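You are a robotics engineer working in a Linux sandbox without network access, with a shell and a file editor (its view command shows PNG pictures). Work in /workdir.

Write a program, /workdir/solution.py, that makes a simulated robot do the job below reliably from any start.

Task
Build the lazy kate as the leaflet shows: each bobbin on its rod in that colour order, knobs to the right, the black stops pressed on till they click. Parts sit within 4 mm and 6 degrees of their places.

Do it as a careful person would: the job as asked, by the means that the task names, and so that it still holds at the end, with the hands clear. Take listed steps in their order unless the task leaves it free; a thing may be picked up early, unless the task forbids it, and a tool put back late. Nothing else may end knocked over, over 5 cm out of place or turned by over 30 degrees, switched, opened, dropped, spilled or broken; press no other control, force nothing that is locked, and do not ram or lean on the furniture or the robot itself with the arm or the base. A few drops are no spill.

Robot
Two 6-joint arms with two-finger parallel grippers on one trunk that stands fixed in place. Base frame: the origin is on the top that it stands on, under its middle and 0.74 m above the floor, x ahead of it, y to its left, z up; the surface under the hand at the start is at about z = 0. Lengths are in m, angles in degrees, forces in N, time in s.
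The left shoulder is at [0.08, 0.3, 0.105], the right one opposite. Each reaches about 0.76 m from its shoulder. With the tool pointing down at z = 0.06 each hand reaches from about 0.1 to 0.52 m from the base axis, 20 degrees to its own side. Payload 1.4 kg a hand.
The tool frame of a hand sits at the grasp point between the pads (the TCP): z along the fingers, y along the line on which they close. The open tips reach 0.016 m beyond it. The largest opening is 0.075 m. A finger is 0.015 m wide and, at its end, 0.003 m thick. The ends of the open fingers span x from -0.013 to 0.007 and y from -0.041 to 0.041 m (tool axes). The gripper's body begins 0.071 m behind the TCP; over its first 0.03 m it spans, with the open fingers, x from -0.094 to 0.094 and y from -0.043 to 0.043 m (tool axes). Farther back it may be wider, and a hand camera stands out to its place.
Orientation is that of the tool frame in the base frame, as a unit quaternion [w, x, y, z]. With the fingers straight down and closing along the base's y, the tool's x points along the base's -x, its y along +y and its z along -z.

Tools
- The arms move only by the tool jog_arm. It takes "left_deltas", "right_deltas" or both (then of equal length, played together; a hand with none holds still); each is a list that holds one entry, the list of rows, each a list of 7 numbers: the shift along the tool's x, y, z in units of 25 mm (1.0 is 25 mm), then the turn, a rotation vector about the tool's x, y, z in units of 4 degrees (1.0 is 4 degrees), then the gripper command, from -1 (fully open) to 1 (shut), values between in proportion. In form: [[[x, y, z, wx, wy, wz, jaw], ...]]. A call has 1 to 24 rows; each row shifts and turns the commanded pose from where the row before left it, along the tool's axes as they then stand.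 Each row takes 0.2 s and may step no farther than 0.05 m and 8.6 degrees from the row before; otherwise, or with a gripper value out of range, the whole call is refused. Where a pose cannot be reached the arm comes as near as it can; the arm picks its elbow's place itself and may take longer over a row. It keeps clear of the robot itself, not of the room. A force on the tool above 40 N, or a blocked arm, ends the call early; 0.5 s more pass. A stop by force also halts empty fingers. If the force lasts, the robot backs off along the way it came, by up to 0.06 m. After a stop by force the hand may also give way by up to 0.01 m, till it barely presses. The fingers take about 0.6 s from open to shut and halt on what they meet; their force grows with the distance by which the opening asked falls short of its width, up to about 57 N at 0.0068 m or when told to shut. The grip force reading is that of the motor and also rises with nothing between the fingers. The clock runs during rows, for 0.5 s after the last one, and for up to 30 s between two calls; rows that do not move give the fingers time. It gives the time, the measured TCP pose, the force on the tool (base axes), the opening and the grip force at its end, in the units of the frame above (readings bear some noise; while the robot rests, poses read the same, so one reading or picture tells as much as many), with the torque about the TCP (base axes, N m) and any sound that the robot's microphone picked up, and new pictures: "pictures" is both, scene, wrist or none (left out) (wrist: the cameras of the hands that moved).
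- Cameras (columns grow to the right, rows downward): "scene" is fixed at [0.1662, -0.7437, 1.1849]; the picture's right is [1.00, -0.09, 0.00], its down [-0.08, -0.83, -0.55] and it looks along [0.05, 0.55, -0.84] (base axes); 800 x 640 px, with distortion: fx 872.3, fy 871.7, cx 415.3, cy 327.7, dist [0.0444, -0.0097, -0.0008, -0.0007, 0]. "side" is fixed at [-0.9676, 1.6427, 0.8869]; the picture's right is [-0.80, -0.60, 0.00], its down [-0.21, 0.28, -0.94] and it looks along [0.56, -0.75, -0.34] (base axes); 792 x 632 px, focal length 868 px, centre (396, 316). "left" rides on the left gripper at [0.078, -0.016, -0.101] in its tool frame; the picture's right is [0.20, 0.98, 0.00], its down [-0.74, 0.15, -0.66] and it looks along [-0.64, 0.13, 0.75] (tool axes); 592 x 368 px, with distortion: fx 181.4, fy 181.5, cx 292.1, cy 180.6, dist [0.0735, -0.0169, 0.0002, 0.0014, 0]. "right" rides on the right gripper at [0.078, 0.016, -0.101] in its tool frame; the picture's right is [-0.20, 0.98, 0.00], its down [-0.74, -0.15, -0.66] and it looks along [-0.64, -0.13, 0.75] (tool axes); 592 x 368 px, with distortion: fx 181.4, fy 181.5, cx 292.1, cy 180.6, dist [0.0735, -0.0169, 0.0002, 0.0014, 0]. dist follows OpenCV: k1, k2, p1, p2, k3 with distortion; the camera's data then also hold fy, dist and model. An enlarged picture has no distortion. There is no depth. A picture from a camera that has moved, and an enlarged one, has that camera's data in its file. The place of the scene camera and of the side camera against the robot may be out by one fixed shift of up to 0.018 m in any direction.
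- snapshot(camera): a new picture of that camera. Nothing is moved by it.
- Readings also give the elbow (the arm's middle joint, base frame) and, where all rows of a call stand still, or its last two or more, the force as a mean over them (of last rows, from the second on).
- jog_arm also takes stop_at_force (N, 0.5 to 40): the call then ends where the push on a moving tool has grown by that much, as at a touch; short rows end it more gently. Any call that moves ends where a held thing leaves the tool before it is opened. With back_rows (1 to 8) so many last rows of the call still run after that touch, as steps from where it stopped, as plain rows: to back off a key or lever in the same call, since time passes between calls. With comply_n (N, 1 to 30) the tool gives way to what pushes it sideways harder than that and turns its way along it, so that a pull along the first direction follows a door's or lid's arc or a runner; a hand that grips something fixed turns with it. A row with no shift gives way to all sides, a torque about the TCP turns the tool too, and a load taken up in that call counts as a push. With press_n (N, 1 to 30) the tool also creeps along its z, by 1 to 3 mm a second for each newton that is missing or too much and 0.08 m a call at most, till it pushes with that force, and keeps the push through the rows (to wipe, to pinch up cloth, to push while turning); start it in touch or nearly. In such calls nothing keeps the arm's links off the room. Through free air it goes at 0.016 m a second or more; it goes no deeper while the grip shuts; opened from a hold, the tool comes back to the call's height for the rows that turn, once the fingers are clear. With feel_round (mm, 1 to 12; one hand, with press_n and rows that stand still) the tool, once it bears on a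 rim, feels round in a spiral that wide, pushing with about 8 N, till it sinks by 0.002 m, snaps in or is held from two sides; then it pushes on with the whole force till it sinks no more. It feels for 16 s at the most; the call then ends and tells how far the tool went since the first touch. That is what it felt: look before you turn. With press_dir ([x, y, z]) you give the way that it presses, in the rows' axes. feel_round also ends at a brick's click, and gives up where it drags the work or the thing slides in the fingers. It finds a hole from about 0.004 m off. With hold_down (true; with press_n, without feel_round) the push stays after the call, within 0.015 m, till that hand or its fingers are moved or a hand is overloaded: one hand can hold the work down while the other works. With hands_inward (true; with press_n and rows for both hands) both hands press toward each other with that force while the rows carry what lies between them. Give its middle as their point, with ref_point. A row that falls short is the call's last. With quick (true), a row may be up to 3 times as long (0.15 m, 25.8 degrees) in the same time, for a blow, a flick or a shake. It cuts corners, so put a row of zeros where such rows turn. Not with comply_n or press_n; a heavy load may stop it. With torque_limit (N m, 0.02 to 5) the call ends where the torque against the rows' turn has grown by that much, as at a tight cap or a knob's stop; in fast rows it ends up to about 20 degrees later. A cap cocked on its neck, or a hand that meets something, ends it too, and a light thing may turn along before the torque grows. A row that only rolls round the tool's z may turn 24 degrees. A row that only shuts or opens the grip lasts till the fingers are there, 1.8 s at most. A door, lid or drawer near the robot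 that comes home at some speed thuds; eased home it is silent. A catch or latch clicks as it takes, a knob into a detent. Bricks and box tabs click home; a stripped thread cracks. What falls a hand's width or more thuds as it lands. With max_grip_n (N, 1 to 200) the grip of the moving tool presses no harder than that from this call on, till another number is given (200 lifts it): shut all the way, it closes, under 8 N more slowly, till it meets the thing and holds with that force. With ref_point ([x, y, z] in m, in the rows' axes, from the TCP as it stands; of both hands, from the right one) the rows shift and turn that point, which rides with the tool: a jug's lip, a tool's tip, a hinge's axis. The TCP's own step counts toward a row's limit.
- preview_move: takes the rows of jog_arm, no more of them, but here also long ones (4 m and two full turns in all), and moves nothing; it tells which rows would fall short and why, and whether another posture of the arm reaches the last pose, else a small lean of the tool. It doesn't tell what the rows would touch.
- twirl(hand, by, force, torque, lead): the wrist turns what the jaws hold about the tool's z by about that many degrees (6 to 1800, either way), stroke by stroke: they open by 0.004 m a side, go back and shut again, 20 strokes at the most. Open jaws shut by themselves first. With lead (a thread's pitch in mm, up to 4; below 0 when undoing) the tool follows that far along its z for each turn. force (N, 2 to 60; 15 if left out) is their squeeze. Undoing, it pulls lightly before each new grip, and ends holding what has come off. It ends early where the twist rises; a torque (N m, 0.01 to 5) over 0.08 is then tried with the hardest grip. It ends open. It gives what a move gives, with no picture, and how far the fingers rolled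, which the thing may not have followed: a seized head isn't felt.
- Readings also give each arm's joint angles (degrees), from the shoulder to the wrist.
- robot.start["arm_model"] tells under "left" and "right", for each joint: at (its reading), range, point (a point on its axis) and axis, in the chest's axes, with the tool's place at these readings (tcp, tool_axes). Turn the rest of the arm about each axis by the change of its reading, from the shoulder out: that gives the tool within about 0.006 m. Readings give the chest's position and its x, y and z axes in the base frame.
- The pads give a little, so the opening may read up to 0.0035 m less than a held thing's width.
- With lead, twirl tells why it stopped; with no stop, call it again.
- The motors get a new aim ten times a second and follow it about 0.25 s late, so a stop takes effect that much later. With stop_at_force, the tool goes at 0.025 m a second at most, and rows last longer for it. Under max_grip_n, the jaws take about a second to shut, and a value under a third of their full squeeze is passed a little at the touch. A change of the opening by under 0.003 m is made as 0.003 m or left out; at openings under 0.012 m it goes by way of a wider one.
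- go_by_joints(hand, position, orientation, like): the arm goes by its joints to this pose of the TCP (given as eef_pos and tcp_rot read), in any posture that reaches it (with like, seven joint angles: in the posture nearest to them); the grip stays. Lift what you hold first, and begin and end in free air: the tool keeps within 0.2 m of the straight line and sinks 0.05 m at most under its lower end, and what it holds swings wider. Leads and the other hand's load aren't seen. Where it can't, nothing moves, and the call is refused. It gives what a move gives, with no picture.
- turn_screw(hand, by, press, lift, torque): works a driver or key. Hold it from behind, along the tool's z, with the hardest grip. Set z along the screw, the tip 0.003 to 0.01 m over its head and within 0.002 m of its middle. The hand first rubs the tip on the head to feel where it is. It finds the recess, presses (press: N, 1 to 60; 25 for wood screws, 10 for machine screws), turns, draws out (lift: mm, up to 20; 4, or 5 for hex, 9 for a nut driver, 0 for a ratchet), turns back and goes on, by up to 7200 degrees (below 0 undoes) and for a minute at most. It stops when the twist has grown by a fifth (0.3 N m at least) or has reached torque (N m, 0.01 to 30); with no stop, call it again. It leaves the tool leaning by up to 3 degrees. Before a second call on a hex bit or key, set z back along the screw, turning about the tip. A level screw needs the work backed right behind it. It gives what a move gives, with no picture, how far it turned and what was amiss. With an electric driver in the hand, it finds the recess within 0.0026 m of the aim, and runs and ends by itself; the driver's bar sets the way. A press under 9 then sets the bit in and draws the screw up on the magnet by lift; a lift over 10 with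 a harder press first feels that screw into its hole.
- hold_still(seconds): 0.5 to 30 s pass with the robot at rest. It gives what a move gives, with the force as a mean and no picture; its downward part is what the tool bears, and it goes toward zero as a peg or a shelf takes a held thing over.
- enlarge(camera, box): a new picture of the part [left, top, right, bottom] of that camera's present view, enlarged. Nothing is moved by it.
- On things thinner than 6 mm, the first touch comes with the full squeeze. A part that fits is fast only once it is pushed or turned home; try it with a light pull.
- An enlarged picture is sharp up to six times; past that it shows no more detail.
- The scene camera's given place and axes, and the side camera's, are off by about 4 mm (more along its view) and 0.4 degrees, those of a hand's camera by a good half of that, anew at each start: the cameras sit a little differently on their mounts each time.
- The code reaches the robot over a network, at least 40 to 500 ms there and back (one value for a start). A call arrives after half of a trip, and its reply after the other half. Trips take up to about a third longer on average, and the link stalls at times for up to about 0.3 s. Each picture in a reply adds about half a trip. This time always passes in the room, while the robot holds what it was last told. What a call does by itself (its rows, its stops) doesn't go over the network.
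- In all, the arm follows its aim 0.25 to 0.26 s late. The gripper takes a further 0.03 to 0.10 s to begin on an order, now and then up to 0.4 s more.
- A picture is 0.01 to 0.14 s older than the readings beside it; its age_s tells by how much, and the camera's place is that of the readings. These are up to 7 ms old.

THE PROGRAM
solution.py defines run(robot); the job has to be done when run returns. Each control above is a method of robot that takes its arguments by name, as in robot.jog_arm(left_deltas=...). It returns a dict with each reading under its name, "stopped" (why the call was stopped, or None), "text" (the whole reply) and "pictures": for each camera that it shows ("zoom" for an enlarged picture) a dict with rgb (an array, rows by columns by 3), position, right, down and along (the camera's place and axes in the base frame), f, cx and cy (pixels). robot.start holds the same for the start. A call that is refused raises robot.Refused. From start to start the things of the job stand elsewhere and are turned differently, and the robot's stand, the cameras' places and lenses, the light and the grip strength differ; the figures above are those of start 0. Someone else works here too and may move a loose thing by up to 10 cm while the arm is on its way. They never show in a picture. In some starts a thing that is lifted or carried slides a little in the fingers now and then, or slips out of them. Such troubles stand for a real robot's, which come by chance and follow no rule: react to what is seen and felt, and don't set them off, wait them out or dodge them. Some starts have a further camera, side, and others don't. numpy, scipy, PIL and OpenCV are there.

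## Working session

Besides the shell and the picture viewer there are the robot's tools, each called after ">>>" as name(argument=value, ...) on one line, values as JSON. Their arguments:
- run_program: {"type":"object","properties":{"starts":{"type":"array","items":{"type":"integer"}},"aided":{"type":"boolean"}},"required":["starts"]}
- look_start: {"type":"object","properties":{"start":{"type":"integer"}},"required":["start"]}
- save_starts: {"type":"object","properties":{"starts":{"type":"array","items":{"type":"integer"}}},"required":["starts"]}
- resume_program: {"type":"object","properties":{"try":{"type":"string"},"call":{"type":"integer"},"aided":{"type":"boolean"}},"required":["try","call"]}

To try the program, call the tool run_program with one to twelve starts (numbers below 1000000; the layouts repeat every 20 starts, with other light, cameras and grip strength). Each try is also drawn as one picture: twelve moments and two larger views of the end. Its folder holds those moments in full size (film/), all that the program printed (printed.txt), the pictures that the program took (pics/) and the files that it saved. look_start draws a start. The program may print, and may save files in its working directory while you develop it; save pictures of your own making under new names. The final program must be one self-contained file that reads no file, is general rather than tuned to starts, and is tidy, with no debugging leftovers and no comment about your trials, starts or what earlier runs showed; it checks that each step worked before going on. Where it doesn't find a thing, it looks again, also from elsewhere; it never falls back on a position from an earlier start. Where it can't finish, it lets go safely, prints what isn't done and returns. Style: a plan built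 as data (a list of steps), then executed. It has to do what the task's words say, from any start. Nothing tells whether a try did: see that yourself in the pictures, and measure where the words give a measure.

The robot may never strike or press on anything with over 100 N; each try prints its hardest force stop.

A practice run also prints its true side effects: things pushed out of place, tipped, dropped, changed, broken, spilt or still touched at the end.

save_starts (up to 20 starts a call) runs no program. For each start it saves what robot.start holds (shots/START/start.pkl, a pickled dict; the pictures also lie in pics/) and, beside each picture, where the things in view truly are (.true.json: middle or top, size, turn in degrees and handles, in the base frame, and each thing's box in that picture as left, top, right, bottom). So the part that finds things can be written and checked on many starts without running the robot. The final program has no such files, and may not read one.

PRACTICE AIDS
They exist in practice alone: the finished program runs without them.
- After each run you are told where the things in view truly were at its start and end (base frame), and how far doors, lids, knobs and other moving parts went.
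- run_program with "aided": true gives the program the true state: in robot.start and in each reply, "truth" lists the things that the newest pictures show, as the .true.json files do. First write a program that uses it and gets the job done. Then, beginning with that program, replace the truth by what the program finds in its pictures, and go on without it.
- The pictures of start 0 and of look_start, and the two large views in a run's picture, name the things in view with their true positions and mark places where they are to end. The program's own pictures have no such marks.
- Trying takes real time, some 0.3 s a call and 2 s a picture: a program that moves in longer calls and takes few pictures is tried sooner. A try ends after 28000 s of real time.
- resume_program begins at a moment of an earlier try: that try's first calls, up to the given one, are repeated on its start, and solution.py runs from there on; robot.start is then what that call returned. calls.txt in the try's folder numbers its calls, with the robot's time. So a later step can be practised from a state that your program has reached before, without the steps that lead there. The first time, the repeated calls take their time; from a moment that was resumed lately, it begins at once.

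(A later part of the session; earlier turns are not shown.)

```bash
cd /workdir && ls && wc -l src/*.py && cat src/f_job.py
```

```text
__pycache__
build.py
cal1.py
cal2.py
cal3.py
cal4.py
cams.pkl
common.py
dev.py
dev2.py
dims.json
exp_lib.py
f1.txt
f2.txt
fake.py
hook.py
kin0.py
lg.sh
pics
resume.txt
runs
sheet.py
shots
skimage_free.py
solution.py
src
src_v1
start0
t1.py
t2.py
t3.py
t4.py
t5.py
t6.py
truth_all.txt
view
x1.py
x2.py
x3.py
x4.py
  111 src/a_geometry.py
  139 src/b_shapes.py
  107 src/c_parts.py
  337 src/d_vision.py
  263 src/e_arms.py
  462 src/f_job.py
 1419 total


# ---------------------------------------------------------------- the kit

def end_grasp(side, lean, room):
    """Fingertips round a knob or a stop, leaning away from the board that will be `room` from its middle."""
    sin, cos = np.sin(lean * DEG), np.cos(lean * DEG)
    height = 7 * sin + 16 * cos - 6
    edge = 5.2 * cos + 16 * sin + (19 - height - 5.2 * sin + 16 * cos) * np.tan(max(42 - lean, 0) * DEG)
    return shift(0, side * (edge + 2 - room), height) @ aim(-90 * side, -lean * side)


def blunt_grasp(lean):
    """Fingertips round a knob, with their straight edges towards the board."""
    sin, cos = np.sin(lean * DEG), np.cos(lean * DEG)
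    return shift(0, 9 - 7 * cos - 16 * sin, 5.2 * sin + 16 * cos - 6) @ aim(-90, lean)


ROLLS = [turn(Y, angle) for angle in (0, -10, 10, -20, 20, -30, 30, -40, 40)]

# A kind of part: its width in the jaws, how far above a grasp the fingers are clear of it, the poses of the tool
# on it (best first) and the turns that leave it as it is.
Kind = namedtuple("Kind", "width headroom grasps turns")
BASE = Kind(None, None, [], [np.eye(4)])
BOARD = Kind(12, 42, [shift(x, 0, 17) @ aim(0, 0, lean) for x, lean in ((-10, 15), (-20, 22), (-30, 28), (0, 5))], [np.eye(4), turn(Z, 180)])
BOBBIN = Kind(44, 52, [shift(y=7) @ aim(-90, lean) for lean in (-33, -26, -18, -10)],
              ROLLS + [turn(Z, 180) @ roll for roll in ROLLS])
ROD = Kind(22, 30, [end_grasp(-1, 25, 12), end_grasp(-1, 20, 12), blunt_grasp(24), blunt_grasp(18), end_grasp(-1, 15, 12),
                    blunt_grasp(30)], ROLLS)
STOP = Kind(22, 30, [end_grasp(1, lean, 9.6) for lean in (38, 45, 30, 24)], ROLLS)
POST = Kind(12, 62, [shift(z=36) @ aim(-90, lean) @ shift(-1, 0, -16) for lean in (-20, -28, -10, 0)],
            [np.eye(4), turn(Z, 180)])

BOARD_Z = SLOT_FLOOR + 31
ROD_Z = BOARD_Z + HOLE_Z
KNOB_Y = -SLOT_Y - 6 - 12
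STOP_Y = SLOT_Y + 6 + 10
FAR, MIDDLE, NEAR = SLOT_X + HOLE_PITCH, SLOT_X, SLOT_X - HOLE_PITCH

# Each part: its kind and shape, its cradle (against the tray) and its seat (against the base).
KIT = {
    "base": (BASE, base_shape(), (0, 0, 18), (0, 0, 0)),
    "right board": (BOARD, board_shape(), (2, 335, 39), (SLOT_X, -SLOT_Y, BOARD_Z)),
    "left board": (BOARD, board_shape(), (2, 395, 39), (SLOT_X, SLOT_Y, BOARD_Z)),
    "teal bobbin": (BOBBIN, bobbin_shape("teal"), (6.6, 165, 34.4), (FAR, 0, ROD_Z)),
    "yellow bobbin": (BOBBIN, bobbin_shape("yellow"), (-83.4, 165, 34.4), (MIDDLE, 0, ROD_Z)),
    "red bobbin": (BOBBIN, bobbin_shape("red"), (96.6, 165, 34.4), (NEAR, 0, ROD_Z)),
    "far rod": (ROD, rod_shape(), (-72.8, -376.8, 26.8), (FAR, KNOB_Y, ROD_Z)),
    "middle rod": (ROD, rod_shape(), (2.2, -376.8, 26.8), (MIDDLE, KNOB_Y, ROD_Z)),
    "near rod": (ROD, rod_shape(), (77.2, -376.8, 26.8), (NEAR, KNOB_Y, ROD_Z)),
    "far stop": (STOP, stop_shape(), (14.2, 265.5, 18.5), (FAR, STOP_Y, ROD_Z)),
    "middle stop": (STOP, stop_shape(), (-40.8, 265.5, 18.5), (MIDDLE, STOP_Y, ROD_Z)),
    "near stop": (STOP, stop_shape(), (-95.8, 265.5, 18.5), (NEAR, STOP_Y, ROD_Z)),
    "post": (POST, post_shape(), (92.2, 265.1, 10), (POST_X, 0, SLOT_FLOOR)),
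}


class Part(Node):
    def __init__(self, name, kind, shape, cradle, seat, tray):
        super().__init__(name, shift(*cradle), shape, tray)
        self.kind, self.seat = kind, shift(*seat)
        self.round = kind.turns[-1][1, 1] ** 2 > 0.99 and len(kind.turns) > 2
        self.placing = np.eye(4)

    def upright(self):
        """Its pose, with no roll about the axis if it is round."""
        return level(self.T) if self.round else self.T

    def corners(self, margin=0):
        """The corners of a box round it, in the base frame."""
        low, high = self.shape.skin.min(0), self.shape.skin.max(0)
        return apply(self.T, (low + high) / 2 + SIGNS * ((high - low) / 2 + margin * MM))

    def miss(self):
        """How far it is from its seat: millimetres and degrees, in the base's axes."""
        T = inv(self.base.T @ self.seat) @ self.T
        if self.round:
            T = level(T)
        return min((pose_twist(T @ symmetry) / spread(1, 1) for symmetry in self.kind.turns),
                   key=lambda twist: np.linalg.norm(twist[3:]))


# ---------------------------------------------------------------- handling

class Job(Rig):
    def __init__(self, robot):
        super().__init__(robot)
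        self.tray = self.world.add(Node("tray", shift(330, 0, 0), tray_shape()), spread(0, 0))
        self.world.add(Scenery("surroundings", np.eye(4), surroundings_shape(), self.tray))
        self.parts = {name: self.world.add(Part(name, *entry, self.tray), spread(0, 0)) for name, entry in KIT.items()}
        self.base = self.parts["base"]
        for part in self.parts.values():
            part.base = self.base
        self.things = [self.tray, *self.parts.values()]

    def look(self, *shots, fingers=False):
        """Take pictures and correct the world by them; a held part may have slid in the fingers."""
        self.views = [self.picture(*shot) for shot in shots]
        self.support = self.world.fit(self.views, self.things + self.hands * fingers)
        for hand in self.hands:
            if hand.held:
                self.refit(hand.held, spread((6, 0.3, 6), (0.5, 5, 0.5)), hand.T)

    def refit(self, part, deviation, frame=None):
        """Where the last pictures bear a part out poorly, try whether it fits them clearly better nearby."""
        found, total = self.support.get(part, (0, 0))
        if total < 15 or found > 0.78 * total:
            return
        kept = self.world.memento()
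        self.world.loosen(part, deviation, frame)
        better = self.world.fit(self.views, [part]).get(part, (0, 0))
        if better[0] - 0.4 * better[1] > found - 0.3 * total + 3:
            self.support[part] = better
            log("REFIT", part.name, (found, total), better, tw(inv(kept[0][self.world.nodes.index(part)]) @ part.local))
        else:
            self.world.restore(kept)

    def on_base(self, *points):
        return apply(self.base.T, np.array(points) * MM)

    def stir_base(self, mm):
        self.world.loosen(self.base, spread((mm, mm, 0), (0, 0, mm / 2)))

    def rating(self, hand, poses, ignore=(), opening=None, room=4):
        """How far inside the joints' ranges and how free of other things the hand is at these poses."""
        slack = min(hand.slack(T) for T in poses)
        if slack < 2:
            return slack - 100
        free = min(self.clearance(hand, T, ignore, opening, room) for T in poses)
        return min(slack, 12) + 6 * (free - room)

    def choose(self, hand, poses):
        """The first of these poses that suits the hand, or else the least bad."""
        return max(enumerate(poses), key=lambda pair: self.rating(hand, [pair[1]], room=14) - 0.3 * pair[0])[1]

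    def plan_grasp(self, hand, part, stations):
        """The grasp, and the part's turns for picking and placing it, that suit both ends of the way."""
        opening, start = part.kind.width + 14, part.upright()
        ends = [[self.base.T @ part.seat @ station for station in stations], [start, start @ shift(z=part.kind.headroom)]]
        best = (-np.inf,)
        for order, grasp in enumerate(part.kind.grasps):
            choice = []
            for frames, room in zip(ends, (2, 3)):
                top = (-np.inf,)
                for rank, symmetry in enumerate(part.kind.turns):
                    cost = np.linalg.norm(rotvec(symmetry)) / (20 * DEG)
                    if top[0] < 12 - cost:
                        poses = [frame @ symmetry @ grasp for frame in frames]
                        top = max(top, (self.rating(hand, poses, [part, *self.hands, self.left.links, self.right.links], opening, room) - cost, rank))
                choice.append(top)
            score = choice[0][0] + choice[1][0] - order
            best = max(best, (score, order, choice[1][1], choice[0][1]))
            if score > 22 - order:
                break
        if best[0] < -60:
            raise Setback(f"the {part.name} can't be reached")
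        return part.kind.grasps[best[1]], part.kind.turns[best[2]], part.kind.turns[best[3]]

    def grasp(self, hand, part, stations):
        """Look at the part from close by and shut the fingers on it."""
        grasp, picking, part.placing = self.plan_grasp(hand, part, stations)
        above = shift(z=part.kind.headroom) @ grasp
        hand.asked_opening = part.kind.width + 14
        self.travel(hand, part.upright() @ picking @ above)
        self.world.loosen(part, spread((1, 1, 0.3), (0.3, 0.1, 1)))
        self.look((hand.camera,), (hand.camera, part.corners(6), 4))
        self.refit(part, spread((6, 6, 0.5), (0.5, 0.1, 6)))
        found, total = self.support.get(part, (0, 0))
        if found < 0.4 * total:
            raise Setback(f"the {part.name} isn't where it was")
        part.local = inv(part.parent.T) @ part.upright() @ picking
        self.move({hand: [part.T @ above, part.T @ shift(z=8) @ grasp, part.T @ shift(z=1) @ grasp]}, 8)
        self.settle(hand, part.T @ grasp, 1.3, 1)
        self.grip(hand, 0)
        if not hand.grips(part):
            raise Setback(f"the fingers missed the {part.name}")
        self.world.hand_over(part, hand)
        self.world.loosen(part, spread(0.8, 1.2))
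        hand.held = part

    def fetch(self, hand, part, stations):
        if hand.held is not part:
            self.grasp(hand, part, stations)
            self.move({hand: [hand.feasible(shift(z=26) @ hand.T, 1)]}, 7)
            self.look((hand.camera, part.corners(12), 3))

    def release(self, hand, deviation):
        """Open the fingers, leaving the part to the base, and draw them off it."""
        part, hand.held = hand.held, None
        self.world.hand_over(part, self.base)
        self.world.loosen(part, deviation)
        away = shift(*(part.T[:3, 2] * part.kind.headroom)) @ hand.T
        self.grip(hand, part.kind.width + 12)
        self.move({hand: [hand.feasible(away, 1)]}, 10)

    def holding(self, part, offset=np.eye(4)):
        """The pose of the hand at which the part that it holds is offset so from its seat."""
        return self.base.T @ part.seat @ offset @ part.placing @ inv(part.local)

    def line_up(self, part, offset, shots, point=np.eye(4), mm=0.9, degrees=0.6):
        """Look and correct till a point of the held part is where it belongs at this offset from its seat."""
        hand = part.parent
        for attempt in range(4):
            self.world.loosen(part, spread(0.15, 0.15))
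            self.look(*shots())
            miss = gap(hand.T @ part.local @ point, self.holding(part, offset) @ part.local @ point)
            self.settle(hand, self.holding(part, offset), mm, degrees, part.local @ point)
            left_over = gap(hand.T @ part.local @ point, self.holding(part, offset) @ part.local @ point)
            log("line up", part.name, np.array(miss), np.array(left_over))
            if miss[0] < 4 and miss[1] < 2.5 and left_over[0] < 1.5 * mm and left_over[1] < 2 * degrees:
                return
        raise Setback(f"the {part.name} couldn't be lined up")

    def bear_down(self, part, newtons):
        """Press the held part into the base where it is, and ease off."""
        hand = part.parent
        self.move({hand: [hand.pushing(hand.T, -newtons * Z, part.T[:3, 3])] * 3}, 4)
        self.move({hand: [hand.T]}, 6)

    def check(self, *parts):
        for part in parts:
            self.refit(part, spread(4, 3))
            miss = part.miss()
            log("check", part.name, miss, self.support.get(part))
            if np.abs(miss[:3]).max() > 3.2 or np.abs(miss[3:]).max() > 4:
                raise Setback(f"the {part.name} isn't in its place")

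    def watch_from(self, hand, places):
        """Send the free hand to the best of these poses against the base, to look on."""
        if hand.held is None:
            hand.asked_opening = 5
            self.travel(hand, self.choose(hand, [hand.feasible(self.base.T @ place, 5) for place in places]))

    # ------------------------------------------------------------ the steps

    def find_kit(self):
        view = self.lenses[self.scene]
        guides = [self.tray, self.base] + [part for part in self.parts.values() if part.kind is BOBBIN]
        found = self.world.search(view, guides, 180, 5, (-8, -4, 0, 4, 8), 3)
        self.world.put(self.tray, None, found[0][1], spread((6, 6, 0.3), (0.05, 0.05, 2)))
        for part in self.parts.values():
            self.world.loosen(part, spread((0.7, 0.7, 0.15), (0.05, 0.05, 0.3)))
        self.world.fit([view], self.things)
        self.world.fit(list(self.lenses.values()), self.things)
        for hand, other, y in ((self.right, self.left, 260), (self.left, self.right, -260)):
            hand.asked_opening = 30
            self.travel(other, self.choose(other, [self.base.T @ shift(0, y, 115) @ aim(0, 0, lean) for lean in (10, 20, 30)]))
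            self.travel(hand, self.choose(hand, [self.base.T @ shift(0, np.sign(y) * -20, 75) @ aim(0, 0, lean)
                                                 for lean in (0, 10, 20, 30)]))
            self.look((hand.camera,), (other.camera,))
            self.look((hand.camera, hand.T[:3, 3], 1.8), fingers=True)

    def stand_board(self, board):
        """Dip one corner into the slot, draw it to the slot's wall and end, then swing the board down."""
        def tipped(x, y, depth, pitch, roll):
            return shift(x - 100, y, 12 - depth - 31) @ turn(Y, -pitch) @ turn(X, roll) @ shift(100, 0, 31)

        def shots():
            slot = self.on_base(*[(SLOT_X + x, board.seat[1, 3] / MM, z) for x in (-110, 110) for z in (0, 75)])
            return (left.camera, slot, 1.7), (right.camera, slot, 2.5)

        def look_again():
            self.world.loosen(board, spread(0.5, 1))
            self.stir_base(1)
            self.look(*shots())

        left, right = self.hands
        hover = tipped(4, -2, -5, 7, -5)
        self.fetch(left, board, [tipped(4, -2, -30, 7, -5), np.eye(4)])
        corner = inv(board.placing) @ shift(-100, 0, -31)
        self.watch_from(right, [shift(20, -200, 95) @ aim(yaw, lean, 15) for yaw, lean in ((50, 15), (35, 10), (20, 0))])
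        self.travel(left, self.holding(board, tipped(4, -2, -20, 7, -5)))
        self.stir_base(0.5)
        self.look((left.camera,), (right.camera,))
        self.move({left: [self.holding(board, hover)]}, 5)
        self.line_up(board, hover, shots, corner)
        self.nudge(left, [self.holding(board, tipped(*station)) for station in (
            (4, -2, 3, 7, -5), (4, 2.5, 4, 7, -5), (4, 1, 6, 7, -2), (4, 0, 8, 6, 0))], 1.5)
        look_again()
        depth = 10 - (inv(self.base.T) @ board.T @ corner)[2, 3] / MM
        log("dipped", depth, board.miss())
        if depth < 2.5:
            raise Setback(f"the {board.name} didn't find its slot")
        self.move({left: [self.holding(board, tipped(*station)) for station in (
            (-2.5, 0, 8, 5, 0), (-2, 0, 8, 0, 0), (0, 0, 15, 0, 0))]}, 1.5)
        self.bear_down(board, 12)
        look_again()
        self.check(board)
        self.release(left, spread(0.3, 0.7))
        self.look(*shots())
        self.check(board)

    def thread(self, bobbin, rod):
        """Start the rod in the right board, hold the bobbin in line, and push the rod through both and home."""
        def drawn(tip_y, x=0.0, z=0.0):
            """The rod with its tip there, swivelled in the right board's hole."""
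            hole, lever = shift(y=-SLOT_Y - KNOB_Y), max(tip_y + SLOT_Y, 50)
            return hole @ turn(X, z / lever / DEG) @ turn(Z, -x / lever / DEG) @ inv(hole) @ shift(y=tip_y - ROD_TIP - KNOB_Y)

        def tip():
            return apply(inv(self.base.T) @ rod.T, ROD_TIP * MM * Y) / MM - [x, 0, ROD_Z]

        def from_right():
            return right.camera, self.on_base((-90, -57, 90), (115, -57, 10)), 2.5

        def at_entry():
            return (left.camera, [rod.T[:3, 3], *self.on_base((x, 30, 60))], 2.5), from_right()

        def at_bobbin():
            return (left.camera, bobbin.corners(25), 2), from_right()

        def at_exit():
            self.hang(bobbin, rod)
            return (left.camera, self.on_base((x - 50, 60, 10), (x + 50, 60, 70), (x, -57, 70)), 3), from_right()

        left, right = self.hands
        x = rod.seat[0, 3] / MM
        if bobbin.parent is rod:
            self.world.hand_over(bobbin, self.base)
        if tip()[1] < -56 or np.abs(tip()[::2]).max() > 12:
            self.fetch(right, rod, [drawn(-75), np.eye(4)])
            self.watch_from(left, [shift(x - 10, -10, 105) @ aim(yaw, 0, lean) for yaw, lean in ((-20, 25), (-20, 35), (-35, 30), (-20, 15))])
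            self.travel(right, self.holding(rod, drawn(-75)))
            self.look((left.camera,), (right.camera,))
            self.move({right: [self.holding(rod, drawn(-61))]}, 5)
            self.line_up(rod, drawn(-61), at_entry, shift(y=ROD_TIP))
        elif right.held is not rod:
            self.grasp(right, rod, [drawn(-48), np.eye(4)])
        self.nudge(right, [self.holding(rod, drawn(-47))], 2.5)
        self.stir_base(0.5)
        self.world.loosen(rod, spread(0.2, 0.3))
        self.look(*at_entry())
        log("started", tip(), rod.miss())
        if tip()[1] < -52:
            self.move({right: [self.holding(rod, drawn(-70))]}, 5)
            raise Setback(f"the {rod.name} didn't enter the right board")

        self.fetch(left, bobbin, [shift(z=55), np.eye(4)])
        self.travel(left, self.holding(bobbin, shift(z=55)))
        self.line_up(bobbin, shift(z=52), at_bobbin, mm=1.1, degrees=0.8)
        self.nudge(left, [self.holding(bobbin)], 5)
        self.line_up(bobbin, np.eye(4), at_bobbin, mm=1.1, degrees=0.8)
        depth = next((y for y in range(30, -15, -5) if self.clearance(right, self.holding(rod, drawn(y)), self.things) > 12), -15)
        self.move({right: [self.holding(rod, drawn(depth))]}, 4)
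        self.stir_base(0.5)
        self.world.loosen(rod, spread(0.3, 0.5))
        self.look(*at_bobbin())
        log("threaded", depth, tip(), rod.miss(), bobbin.miss())
        if tip()[1] < depth - 8:
            raise Setback(f"the {rod.name} didn't enter the {bobbin.name}")
        self.check(bobbin)
        self.release(left, spread(1, 1))
        self.watch_from(left, [shift(x, 125, 85) @ aim(-90, -lean, roll) for lean, roll in ((35, 0), (35, 15), (25, 0), (35, -15))])
        for aside, above in ((0, 0.4), (0, 2), (1.5, 0.4), (-1.5, 0.4), (0, -1)):
            self.move({right: [self.holding(rod, drawn(39, aside, above))]}, 4)
            self.world.loosen(rod, spread(0.3, 0.7))
            self.line_up(rod, drawn(39, aside, above), at_exit, shift(y=ROD_TIP), 1.1, 1)
            self.nudge(right, [self.holding(rod, drawn(58, aside, above))], 2.5)
            log("second hole", tip())
            if tip()[1] > 52:
                break
        else:
            raise Setback(f"the {rod.name} didn't enter the left board")
        self.move({right: [self.holding(rod, shift(y=4))]}, 3)
        self.stir_base(1)
        self.world.loosen(rod, spread(0.3, 0.5))
        self.look(*at_exit())
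        self.world.hand_over(bobbin, self.base)
        self.check(rod, bobbin)
        self.move({right: [right.T]})
        self.release(right, spread(0.5, 0.7))

    def hang(self, bobbin, rod):
        """The bobbin rides on the rod, somewhere between the boards."""
        axis = level(rod.T)
        along = apply(inv(axis), self.on_base((0, 1.5, ROD_Z))[0])[1] / MM
        self.world.put(bobbin, rod, inv(rod.T) @ axis @ shift(0, along, -1.2), spread((0.3, 1.5, 0.15), (0.15, 0, 0.3)))

    def press_stop(self, stop, rod):
        """Hold the rod by its knob and press the stop onto its tip till it clicks."""
        def shots():
            return [(left.camera, self.on_base((x - 50, 60, 10), (x + 50, 60, 70)), 3)]

        left, right = self.hands
        x = rod.seat[0, 3] / MM
        if right.held is not rod:
            self.grasp(right, rod, [np.eye(4)])
            self.stir_base(1)
        self.fetch(left, stop, [shift(y=35), np.eye(4)])
        self.travel(left, self.holding(stop, shift(y=35)))
        self.look((left.camera,), *shots())
        self.move({left: [self.holding(stop, shift(y=18))]}, 5)
        self.line_up(stop, shift(y=18), shots)
        clicks, along = self.clicks, self.base.T[:3, 1]
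        self.nudge(left, [self.holding(stop, shift(y=2))], 2)
        self.world.loosen(stop, spread(0.3, 0.7))
        self.stir_base(1)
        self.look(*shots())
        log("on tip", stop.miss(), rod.miss())
        if stop.miss()[1] - rod.miss()[1] < 10:
            places = {left: self.holding(stop, shift(y=2)), right: self.holding(rod)}
            for newtons in range(8, 29, 4):
                paths = {hand: [hand.pushing(places[hand], sign * newtons * along, hand.held.T[:3, 3])] * 2
                         for hand, sign in ((left, -1), (right, 1))}
                if not self.move(paths, 6) or self.clicks > clicks:
                    break
            self.move({left: [self.holding(stop)], right: [self.holding(rod)]}, 10)
        if self.clicks == clicks:
            self.move({left: [self.holding(stop, shift(y=30))]}, 4)
            raise Setback(f"the {stop.name} didn't click")
        self.release(left, spread(1, 1))
        self.release(right, spread(0.5, 0.5))
        self.stir_base(1.5)
        self.look(*shots(), (right.camera, rod.corners(20), 3))
        self.check(stop, rod)

    def plant_post(self, post):
        def shots():
            return [(hand.camera, self.on_base((POST_X - 25, -25, 0), (POST_X + 25, 25, 80)), 4) for hand in self.hands]

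        left, right = self.hands
        self.fetch(left, post, [shift(z=30), np.eye(4)])
        self.watch_from(right, [shift(x, -225, 75) @ aim(yaw, 25, 0) for x, yaw in ((-110, 80), (-100, 60), (-90, 45))])
        self.travel(left, self.holding(post, shift(z=30)))
        self.look((left.camera,), (right.camera,))
        self.move({left: [self.holding(post, shift(z=15))]}, 5)
        self.line_up(post, shift(z=15), shots, mm=0.6)
        self.nudge(left, [self.holding(post, shift(z=9))] + [self.holding(post, shift(r * np.cos(5 * r), r * np.sin(5 * r), 8)) for r in np.arange(0.4, 2.4, 0.2)], 1.5)
        self.move({left: [self.holding(post, shift(z=-2))]}, 2)
        self.bear_down(post, 12)
        self.stir_base(1)
        self.world.loosen(post, spread(1, 1))
        self.look(*shots())
        log("pressed", post.miss())
        self.release(left, spread(0.5, 1))
        self.look(*shots())
        self.check(post)

    def recover(self):
        """After a setback: give up what has left the fingers."""
        for hand in self.hands:
            if hand.held and not hand.grips(hand.held):
                self.world.hand_over(hand.held, self.tray)
                hand.held = None
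                raise RuntimeError("dropped")
            if hand.held is None and hand.asked_opening == 0:
                self.grip(hand, hand.opening + 14)


Step = namedtuple("Step", "action parts")
PLAN = [
    Step(Job.find_kit, []),
    Step(Job.stand_board, ["right board"]),
    Step(Job.stand_board, ["left board"]),
    Step(Job.thread, ["teal bobbin", "far rod"]),
    Step(Job.thread, ["yellow bobbin", "middle rod"]),
    Step(Job.thread, ["red bobbin", "near rod"]),
    Step(Job.press_stop, ["far stop", "far rod"]),
    Step(Job.press_stop, ["middle stop", "middle rod"]),
    Step(Job.press_stop, ["near stop", "near rod"]),
    Step(Job.plant_post, ["post"]),
]
```

```bash
cd /workdir && cat src/a_geometry.py src/b_shapes.py src/c_parts.py
```

```text
import re
from collections import namedtuple
from functools import cached_property, lru_cache
from itertools import product

import cv2
import numpy as np
from scipy.spatial import ConvexHull
from scipy.spatial.transform import Rotation

MM = 0.001
DEG = np.pi / 180
X, Y, Z = np.eye(3)
SIGNS = np.array(list(product((-1, 1), repeat=3)))


# ---------------------------------------------------------------- rigid motions

def rot(vector):
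    return cv2.Rodrigues(np.asarray(vector, float))[0]


def rotvec(matrix):
    return Rotation.from_matrix(matrix[:3, :3]).as_rotvec()


def pose(position=(0, 0, 0), rotation=None):
    T = np.eye(4)
    T[:3, 3] = position
    if rotation is not None:
        T[:3, :3] = rotation
    return T


def shift(x=0.0, y=0.0, z=0.0):
    """A translation given in millimetres."""
    return pose(np.array([x, y, z]) * MM)


def turn(axis, degrees):
    return pose(rotation=rot(axis * degrees * DEG))


def inv(T):
    return pose(-T[:3, :3].T @ T[:3, 3], T[:3, :3].T)


def apply(T, points):
    return np.asarray(points) @ T[:3, :3].T + T[:3, 3]


def unit(v):
    return v / (np.linalg.norm(v, axis=-1, keepdims=True) + 1e-12)


def skew(v):
    return np.cross(np.eye(3), v)


def adjoint(T):
    """Carries a twist (shift, turn) from the frame T into the frame that T is given in."""
    R = T[:3, :3]
    return np.block([[R, skew(T[:3, 3]) @ R], [np.zeros((3, 3)), R]])


def twist_pose(twist):
    return pose(twist[:3], rot(twist[3:]))


def pose_twist(T):
    return np.r_[T[:3, 3], rotvec(T)]


def spread(mm, degrees):
    """Standard deviations of a twist."""
    return np.r_[np.broadcast_to(mm, 3) * MM, np.broadcast_to(degrees, 3) * DEG]


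def square(matrix):
    """The rotation that is nearest to a matrix of rounded numbers."""
    u, _, v = np.linalg.svd(matrix)
    return u @ v


def gap(A, B):
    """Millimetres and degrees between two poses."""
    return np.linalg.norm(A[:3, 3] - B[:3, 3]) / MM, np.linalg.norm(rotvec(A[:3, :3].T @ B[:3, :3])) / DEG


def blend(A, B, share):
    return pose(A[:3, 3] + share * (B[:3, 3] - A[:3, 3]), A[:3, :3] @ rot(share * rotvec(A[:3, :3].T @ B[:3, :3])))


def glide(poses, mm, degrees):
    """The poses after the first, with others between them so that no step is longer than given."""
    steps = []
    for A, B in zip(poses, poses[1:]):
        count = max(int(np.ceil(max(np.divide(gap(A, B), (mm, degrees))) - 1e-6)), 1)
        steps += [blend(A, B, (k + 1) / count) for k in range(count)]
    return steps


def aim(yaw=0.0, lean_y=0.0, lean_x=0.0):
    """The tool pointing down, turned about the vertical, then with its fingers leaning towards +y and +x."""
    return turn(Y, -lean_x) @ turn(X, lean_y) @ turn(Z, yaw) @ turn(Y, 180)


def level(T):
    """The frame rolled about its y axis till its z axis is as upright as can be."""
    x = unit(np.cross(T[:3, 1], Z))
    return pose(T[:3, 3], np.c_[x, T[:3, 1], np.cross(x, T[:3, 1])])


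# ---------------------------------------------------------------- shapes (sizes in millimetres)

COLOURS = {
    "mat": (75, 72, 75), "rail": (185, 140, 82), "base": (215, 148, 82), "board": (125, 74, 48),
    "flange": (205, 152, 92), "knob": (205, 135, 75), "steel": (175, 165, 150), "stop": (50, 47, 49),
    "post": (110, 62, 38), "brass": (200, 145, 55), "finger": (70, 67, 65),
    "red": (195, 28, 22), "teal": (70, 145, 112), "yellow": (235, 168, 25),
}
UNKNOWN, SCREEN, AIR = "unknown", "screen", "air"


def tone(rgb):
    """Log brightness and two log colour ratios: their steps don't depend on gain or colour cast."""
    log = np.log(np.asarray(rgb, np.float32) + 12)
    r, g, b = log[..., 0], log[..., 1], log[..., 2]
    return np.stack([(r + g + b) / 3, r - g, g - b], -1)


def circle(centre, axis, radius, count):
    a = np.roll(axis, 1)
    angle = np.linspace(0, 2 * np.pi, count, endpoint=False)[:, None]
    radial = np.cos(angle) * a + np.sin(angle) * np.cross(axis, a)
    return centre + radius * radial, radial


class Shape:
    """Convex solids, which hide things and give colours, and the edges that show in a picture."""

    def __init__(self):
        self.solids, self.edges, self.tubes, self.hoops, self.triangles = [], [], [], [], []

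    def solid(self, corners, material):
        corners = np.asarray(corners, float) * MM
        hull = ConvexHull(corners)
        self.triangles += list(corners[hull.simplices])
        planes = np.unique(hull.equations.round(6), axis=0)
        centre = (corners.min(0) + corners.max(0)) / 2
        self.solids.append((planes, centre, np.linalg.norm(corners - centre, axis=1).max(), material))
        return self

    def line(self, a, b, hollow=(0, 0, 0)):
        """A straight edge; `hollow` points to the side on which a recess lies."""
        a, b = np.asarray(a, float), np.asarray(b, float)
        length = np.linalg.norm(b - a)
        count = max(int(round(length)), 2)
        points = a + (np.arange(count)[:, None] + 0.5) / count * (b - a)
        self.edges.append(np.c_[points * MM, np.tile(np.r_[(b - a) / count * MM, hollow], (count, 1))])
        return self

    def ring(self, centre, axis, radius, hollow=False):
        points, radial = circle(np.asarray(centre, float), axis, radius, 96)
        steps = np.cross(axis, radial) * radius * 2 * np.pi / 96
        self.edges.append(np.c_[points * MM, steps * MM, -radial * hollow])
        return self

    def box(self, centre, size, material, edges=True):
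        corners = np.asarray(centre) + SIGNS * np.asarray(size) / 2
        for i in range(8):
            for bit in (1, 2, 4):
                if edges and not i & bit:
                    self.line(corners[i], corners[i | bit])
        return self.solid(corners, material)

    def lathe(self, axis, profile, material, rings=None):
        """A convex turned solid; the profile lists (place along the axis, radius)."""
        for i in range(len(profile)) if rings is None else rings:
            self.ring(axis * profile[i][0], axis, profile[i][1])
        self.tubes += [(axis, *np.array([*a, *b]) * MM) for a, b in zip(profile, profile[1:])]
        return self.solid(np.vstack([circle(axis * h, axis, r, 24)[0] for h, r in profile]), material)

    def hoop(self, centre, axis, radius, wire, material):
        points, radial = circle(np.asarray(centre, float), axis, radius, 32)
        self.hoops.append((points * MM, np.cross(axis, radial) * radius * np.pi / 16 * MM, wire * MM))
        sections = [[p + wire * side for side in (r, -r, axis, -axis)] for p, r in zip(points[::4], radial[::4])]
        for a, b in zip(sections, sections[1:] + sections[:1]):
            self.solid(a + b, material)
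        return self

    @cached_property
    def skin(self):
        """Points all over the surface, a few millimetres apart."""
        points = []
        for a, b, c in self.triangles:
            count = int(max(np.linalg.norm([a - b, b - c, c - a], axis=1)) / (4 * MM)) + 1
            u, v = (w[..., None] / count for w in np.triu_indices(count + 1))
            points.append(a + u * (b - a) + (1 - v) * (c - a))
        points = np.vstack(points)
        return points[np.unique(np.round(points / (4 * MM)), axis=0, return_index=True)[1]]

    def distance(self, points, T, limit):
        """How near points come to the solids at the pose T, up to a limit; below zero inside them."""
        middle = points.mean(0)
        extent = np.abs(points - middle).max() * np.sqrt(3)
        middle, local = apply(inv(T), middle), None
        for planes, centre, radius, _ in self.solids:
            if np.max(planes[:, :3] @ middle + planes[:, 3]) < extent + limit:
                local = apply(inv(T), points) if local is None else local
                near = local[np.sum((local - centre) ** 2, 1) < (radius + max(limit, 0)) ** 2]
                if len(near):
                    limit = min(limit, (planes[:, :3] @ near.T + planes[:, 3:]).max(0).min())
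        return limit

    def outline(self, eye):
        """Rows of (point, step along the edge, side of a recess) for an eye in the shape's frame."""
        rows = list(self.edges)
        for axis, h0, r0, h1, r1 in self.tubes:
            across = eye - axis * (eye @ axis)
            cos = (r0 + (r1 - r0) / (h1 - h0) * (eye @ axis - h0)) / (np.linalg.norm(across) + 1e-9)
            if abs(cos) < 0.99:
                count = max(int(round(2 * abs(h1 - h0) / MM)), 2)
                share = (np.arange(count)[:, None] + 0.5) / count
                for side in (-1, 1):
                    radial = cos * unit(across) + side * np.sqrt(1 - cos * cos) * np.cross(axis, unit(across))
                    a, b = axis * h0 + r0 * radial, axis * h1 + r1 * radial
                    rows.append(np.c_[a + share * (b - a), np.tile(np.r_[(b - a) / count, 0, 0, 0], (count, 1))])
        for points, steps, wire in self.hoops:
            rows += [np.c_[points + side * unit(np.cross(steps, eye - points)), steps, 0 * steps] for side in (-wire, wire)]
        return np.vstack(rows) if rows else np.zeros((0, 9))

    def hits(self, eye, rays):
        """For each solid that some rays may meet: those rays, where they enter it and its core, and the face."""
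        for planes, centre, radius, material in self.solids:
            along = rays @ (centre - eye)
            gap2 = np.sum((centre - eye) ** 2)
            near = np.flatnonzero((gap2 - along ** 2 < radius ** 2) & (along > -radius))
            if material == AIR or not len(near):
                continue
            rate = rays[near] @ planes[:, :3].T
            rate[np.abs(rate) < 1e-9] = 1e-9
            height = planes[:, :3] @ eye + planes[:, 3]
            entries = []
            for skin in (0.3 * MM, 0.0):
                t = -(height + skin) / rate
                inward = np.where(rate < 0, t, -np.inf)
                first = inward.max(1)
                entries.append(np.where((first < np.where(rate > 0, t, np.inf).min(1)) & (first > 0), first, np.inf))
            yield near, entries[1], entries[0], planes[inward.argmax(1), :3], material


# ---------------------------------------------------------------- the parts and the gripper

MAT_TOP = 8
SLOT_X, SLOT_Y, SLOT_FLOOR, POST_X = 12, 51, -2, -107
HOLE_PITCH, HOLE_Z = 68, 12
ROD_TIP = 141


def base_shape():
    shape = Shape().box((0, 0, -0.1), (248, 144, 19.8), "base").ring((POST_X, 0, 9.8), Z, 6.3, True)
    for y in (-SLOT_Y, SLOT_Y):
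        for s in (-1, 1):
            shape.line((SLOT_X - 100.3, y + s * 6.3, 9.8), (SLOT_X + 100.3, y + s * 6.3, 9.8), -s * Y)
            shape.line((SLOT_X + s * 100.3, y - 6.3, 9.8), (SLOT_X + s * 100.3, y + 6.3, 9.8), -s * X)
    return shape


def board_shape():
    shape = Shape().box((0, 0, -0.1), (199.8, 12, 61.8), "board")
    for x in (-HOLE_PITCH, 0, HOLE_PITCH):
        for y in (-6, 6):
            shape.ring((x, y, HOLE_Z), Y, 3.4, True)
    return shape


def bobbin_shape(colour):
    shape = Shape().lathe(Y, [(-37.4, 20), (-22.5, 22), (22.5, 22), (37.4, 20)], colour, (0, 3))
    for s in (-1, 1):
        shape.lathe(Y, [(s * 37.4, 27), (s * 41.6, 27), (s * 42.6, 26)], "flange", (0, 2))
        shape.ring((0, s * 42.6, 0), Y, 4.1, True)
    return shape


def rod_shape():
    """Its origin is the middle of the knob."""
    shape = Shape().lathe(Y, [(-12, 8), (-9, 11), (9, 11), (12, 9)], "knob")
    return shape.lathe(Y, [(12, 3), (ROD_TIP - 4.8, 3), (ROD_TIP, 0.4)], "steel", (0, 2))


def stop_shape():
    return Shape().lathe(Y, [(-9.6, 11), (5.6, 11), (9.6, 8)], "stop").ring((0, -9.6, 0), Y, 2.8, True)


def post_shape():
    """Its origin is the middle of the foot."""
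    shape = Shape().lathe(Z, [(0, 4.9), (1, 5.9), (67.5, 5.9), (68.5, 4.9)], "post", (0, 2, 3))
    return shape.hoop((0, 0, 77.5), X, 8.8, 1.3, "brass")


def tray_shape():
    """The mat with the cradles that the parts come in; its origin is on the table."""
    shape = Shape().box((2, 0, 5), (282, 851, 6), "mat", False).box((2, 0, 3.5), (290, 860, 7), "rail", False)

    def cradle(x, y, size):
        shape.box((x, y, MAT_TOP + size[2] / 2), size, "rail")

    for s in (-1, 1):
        shape.line((2 + s * 141, -420, MAT_TOP), (2 + s * 141, 420, MAT_TOP))
        shape.line((-135, s * 425.5, MAT_TOP), (139, s * 425.5, MAT_TOP))
        for x in (-87.8, 2.2, 92.2):
            cradle(x + s * 21, 165, (5.8, 92, 4.2))
        for x in (-97.8, -42.8, 12.2):
            cradle(x + s * 10.5, 265, (3.8, 20, 2.2))
        for y in (335, 395):
            cradle(2, y + s * 10.4, (120, 7, 11.1))
    cradle(92, 265, (31.7, 31.7, 17.3))
    cradle(2, -261.7, (194, 8, 19.3))
    cradle(2, -377.8, (194, 8, 11.3))
    return shape


# Cross sections of a finger: height, front, back, inner face, outer face.
FINGER = [(16, 7, -5.2, 0, 3), (-10.5, 7.35, -29, 1, 7.5), (-40, 7.75, -55, 2, 19.2),
          (-48, 8, -72, 2.3, 23), (-55, 8, -96, 2.5, 23), (-65, 8, -96, 3, 23)]


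@lru_cache(maxsize=64)
def gripper_shape(opening):
    shape = Shape()
    for s in (-1, 1):
        sections = [[(x, s * (opening / 2 + y), z) for x in (front, back) for y in (inner, outer)]
                    for z, front, back, inner, outer in FINGER]
        for lower, upper in zip(sections, sections[1:]):
            shape.solid(lower + upper, "finger")
        tip, bend, root = sections[:3]
        for a, b in ((tip[1], bend[1]), (bend[1], root[1]), (tip[0], tip[1]), (tip[0], tip[2]), (tip[2], bend[2])):
            shape.line(a, b)
    shape.box((-43, 0, -72), (110, max(92, opening + 46), 28), SCREEN, False)
    shape.box((-44, 0, -140), (62, 62, 110), SCREEN, False)
    return shape.box((30, 0, -122), (90, 46, 16), SCREEN, False).box((86, 0, -110), (30, 64, 30), SCREEN, False)


def link_shape(joints):
    """The upper arm, the forearm and the wrist, roughly."""
    shape, ball = Shape(), np.vstack([np.eye(3), -np.eye(3), SIGNS / np.sqrt(3)])
    balls = [joint / MM + radius * ball for joint, radius in zip(joints[1:], (55, 100, 60, 50, 35))]
    for a, b in zip(balls, balls[1:]):
        shape.solid(np.vstack([a, b]), SCREEN)
    return shape


def surroundings_shape():
    """Room that is left to the things round the tray."""
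    shape = Shape().solid([(x, y, z) for x, z in ((150, 0), (275, 270), (400, 0)) for y in (-350, 350)], AIR)
    return shape.box((0, 565, 55), (400, 200, 110), AIR, False).box((0, -565, 33), (400, 200, 66), AIR, False)
```

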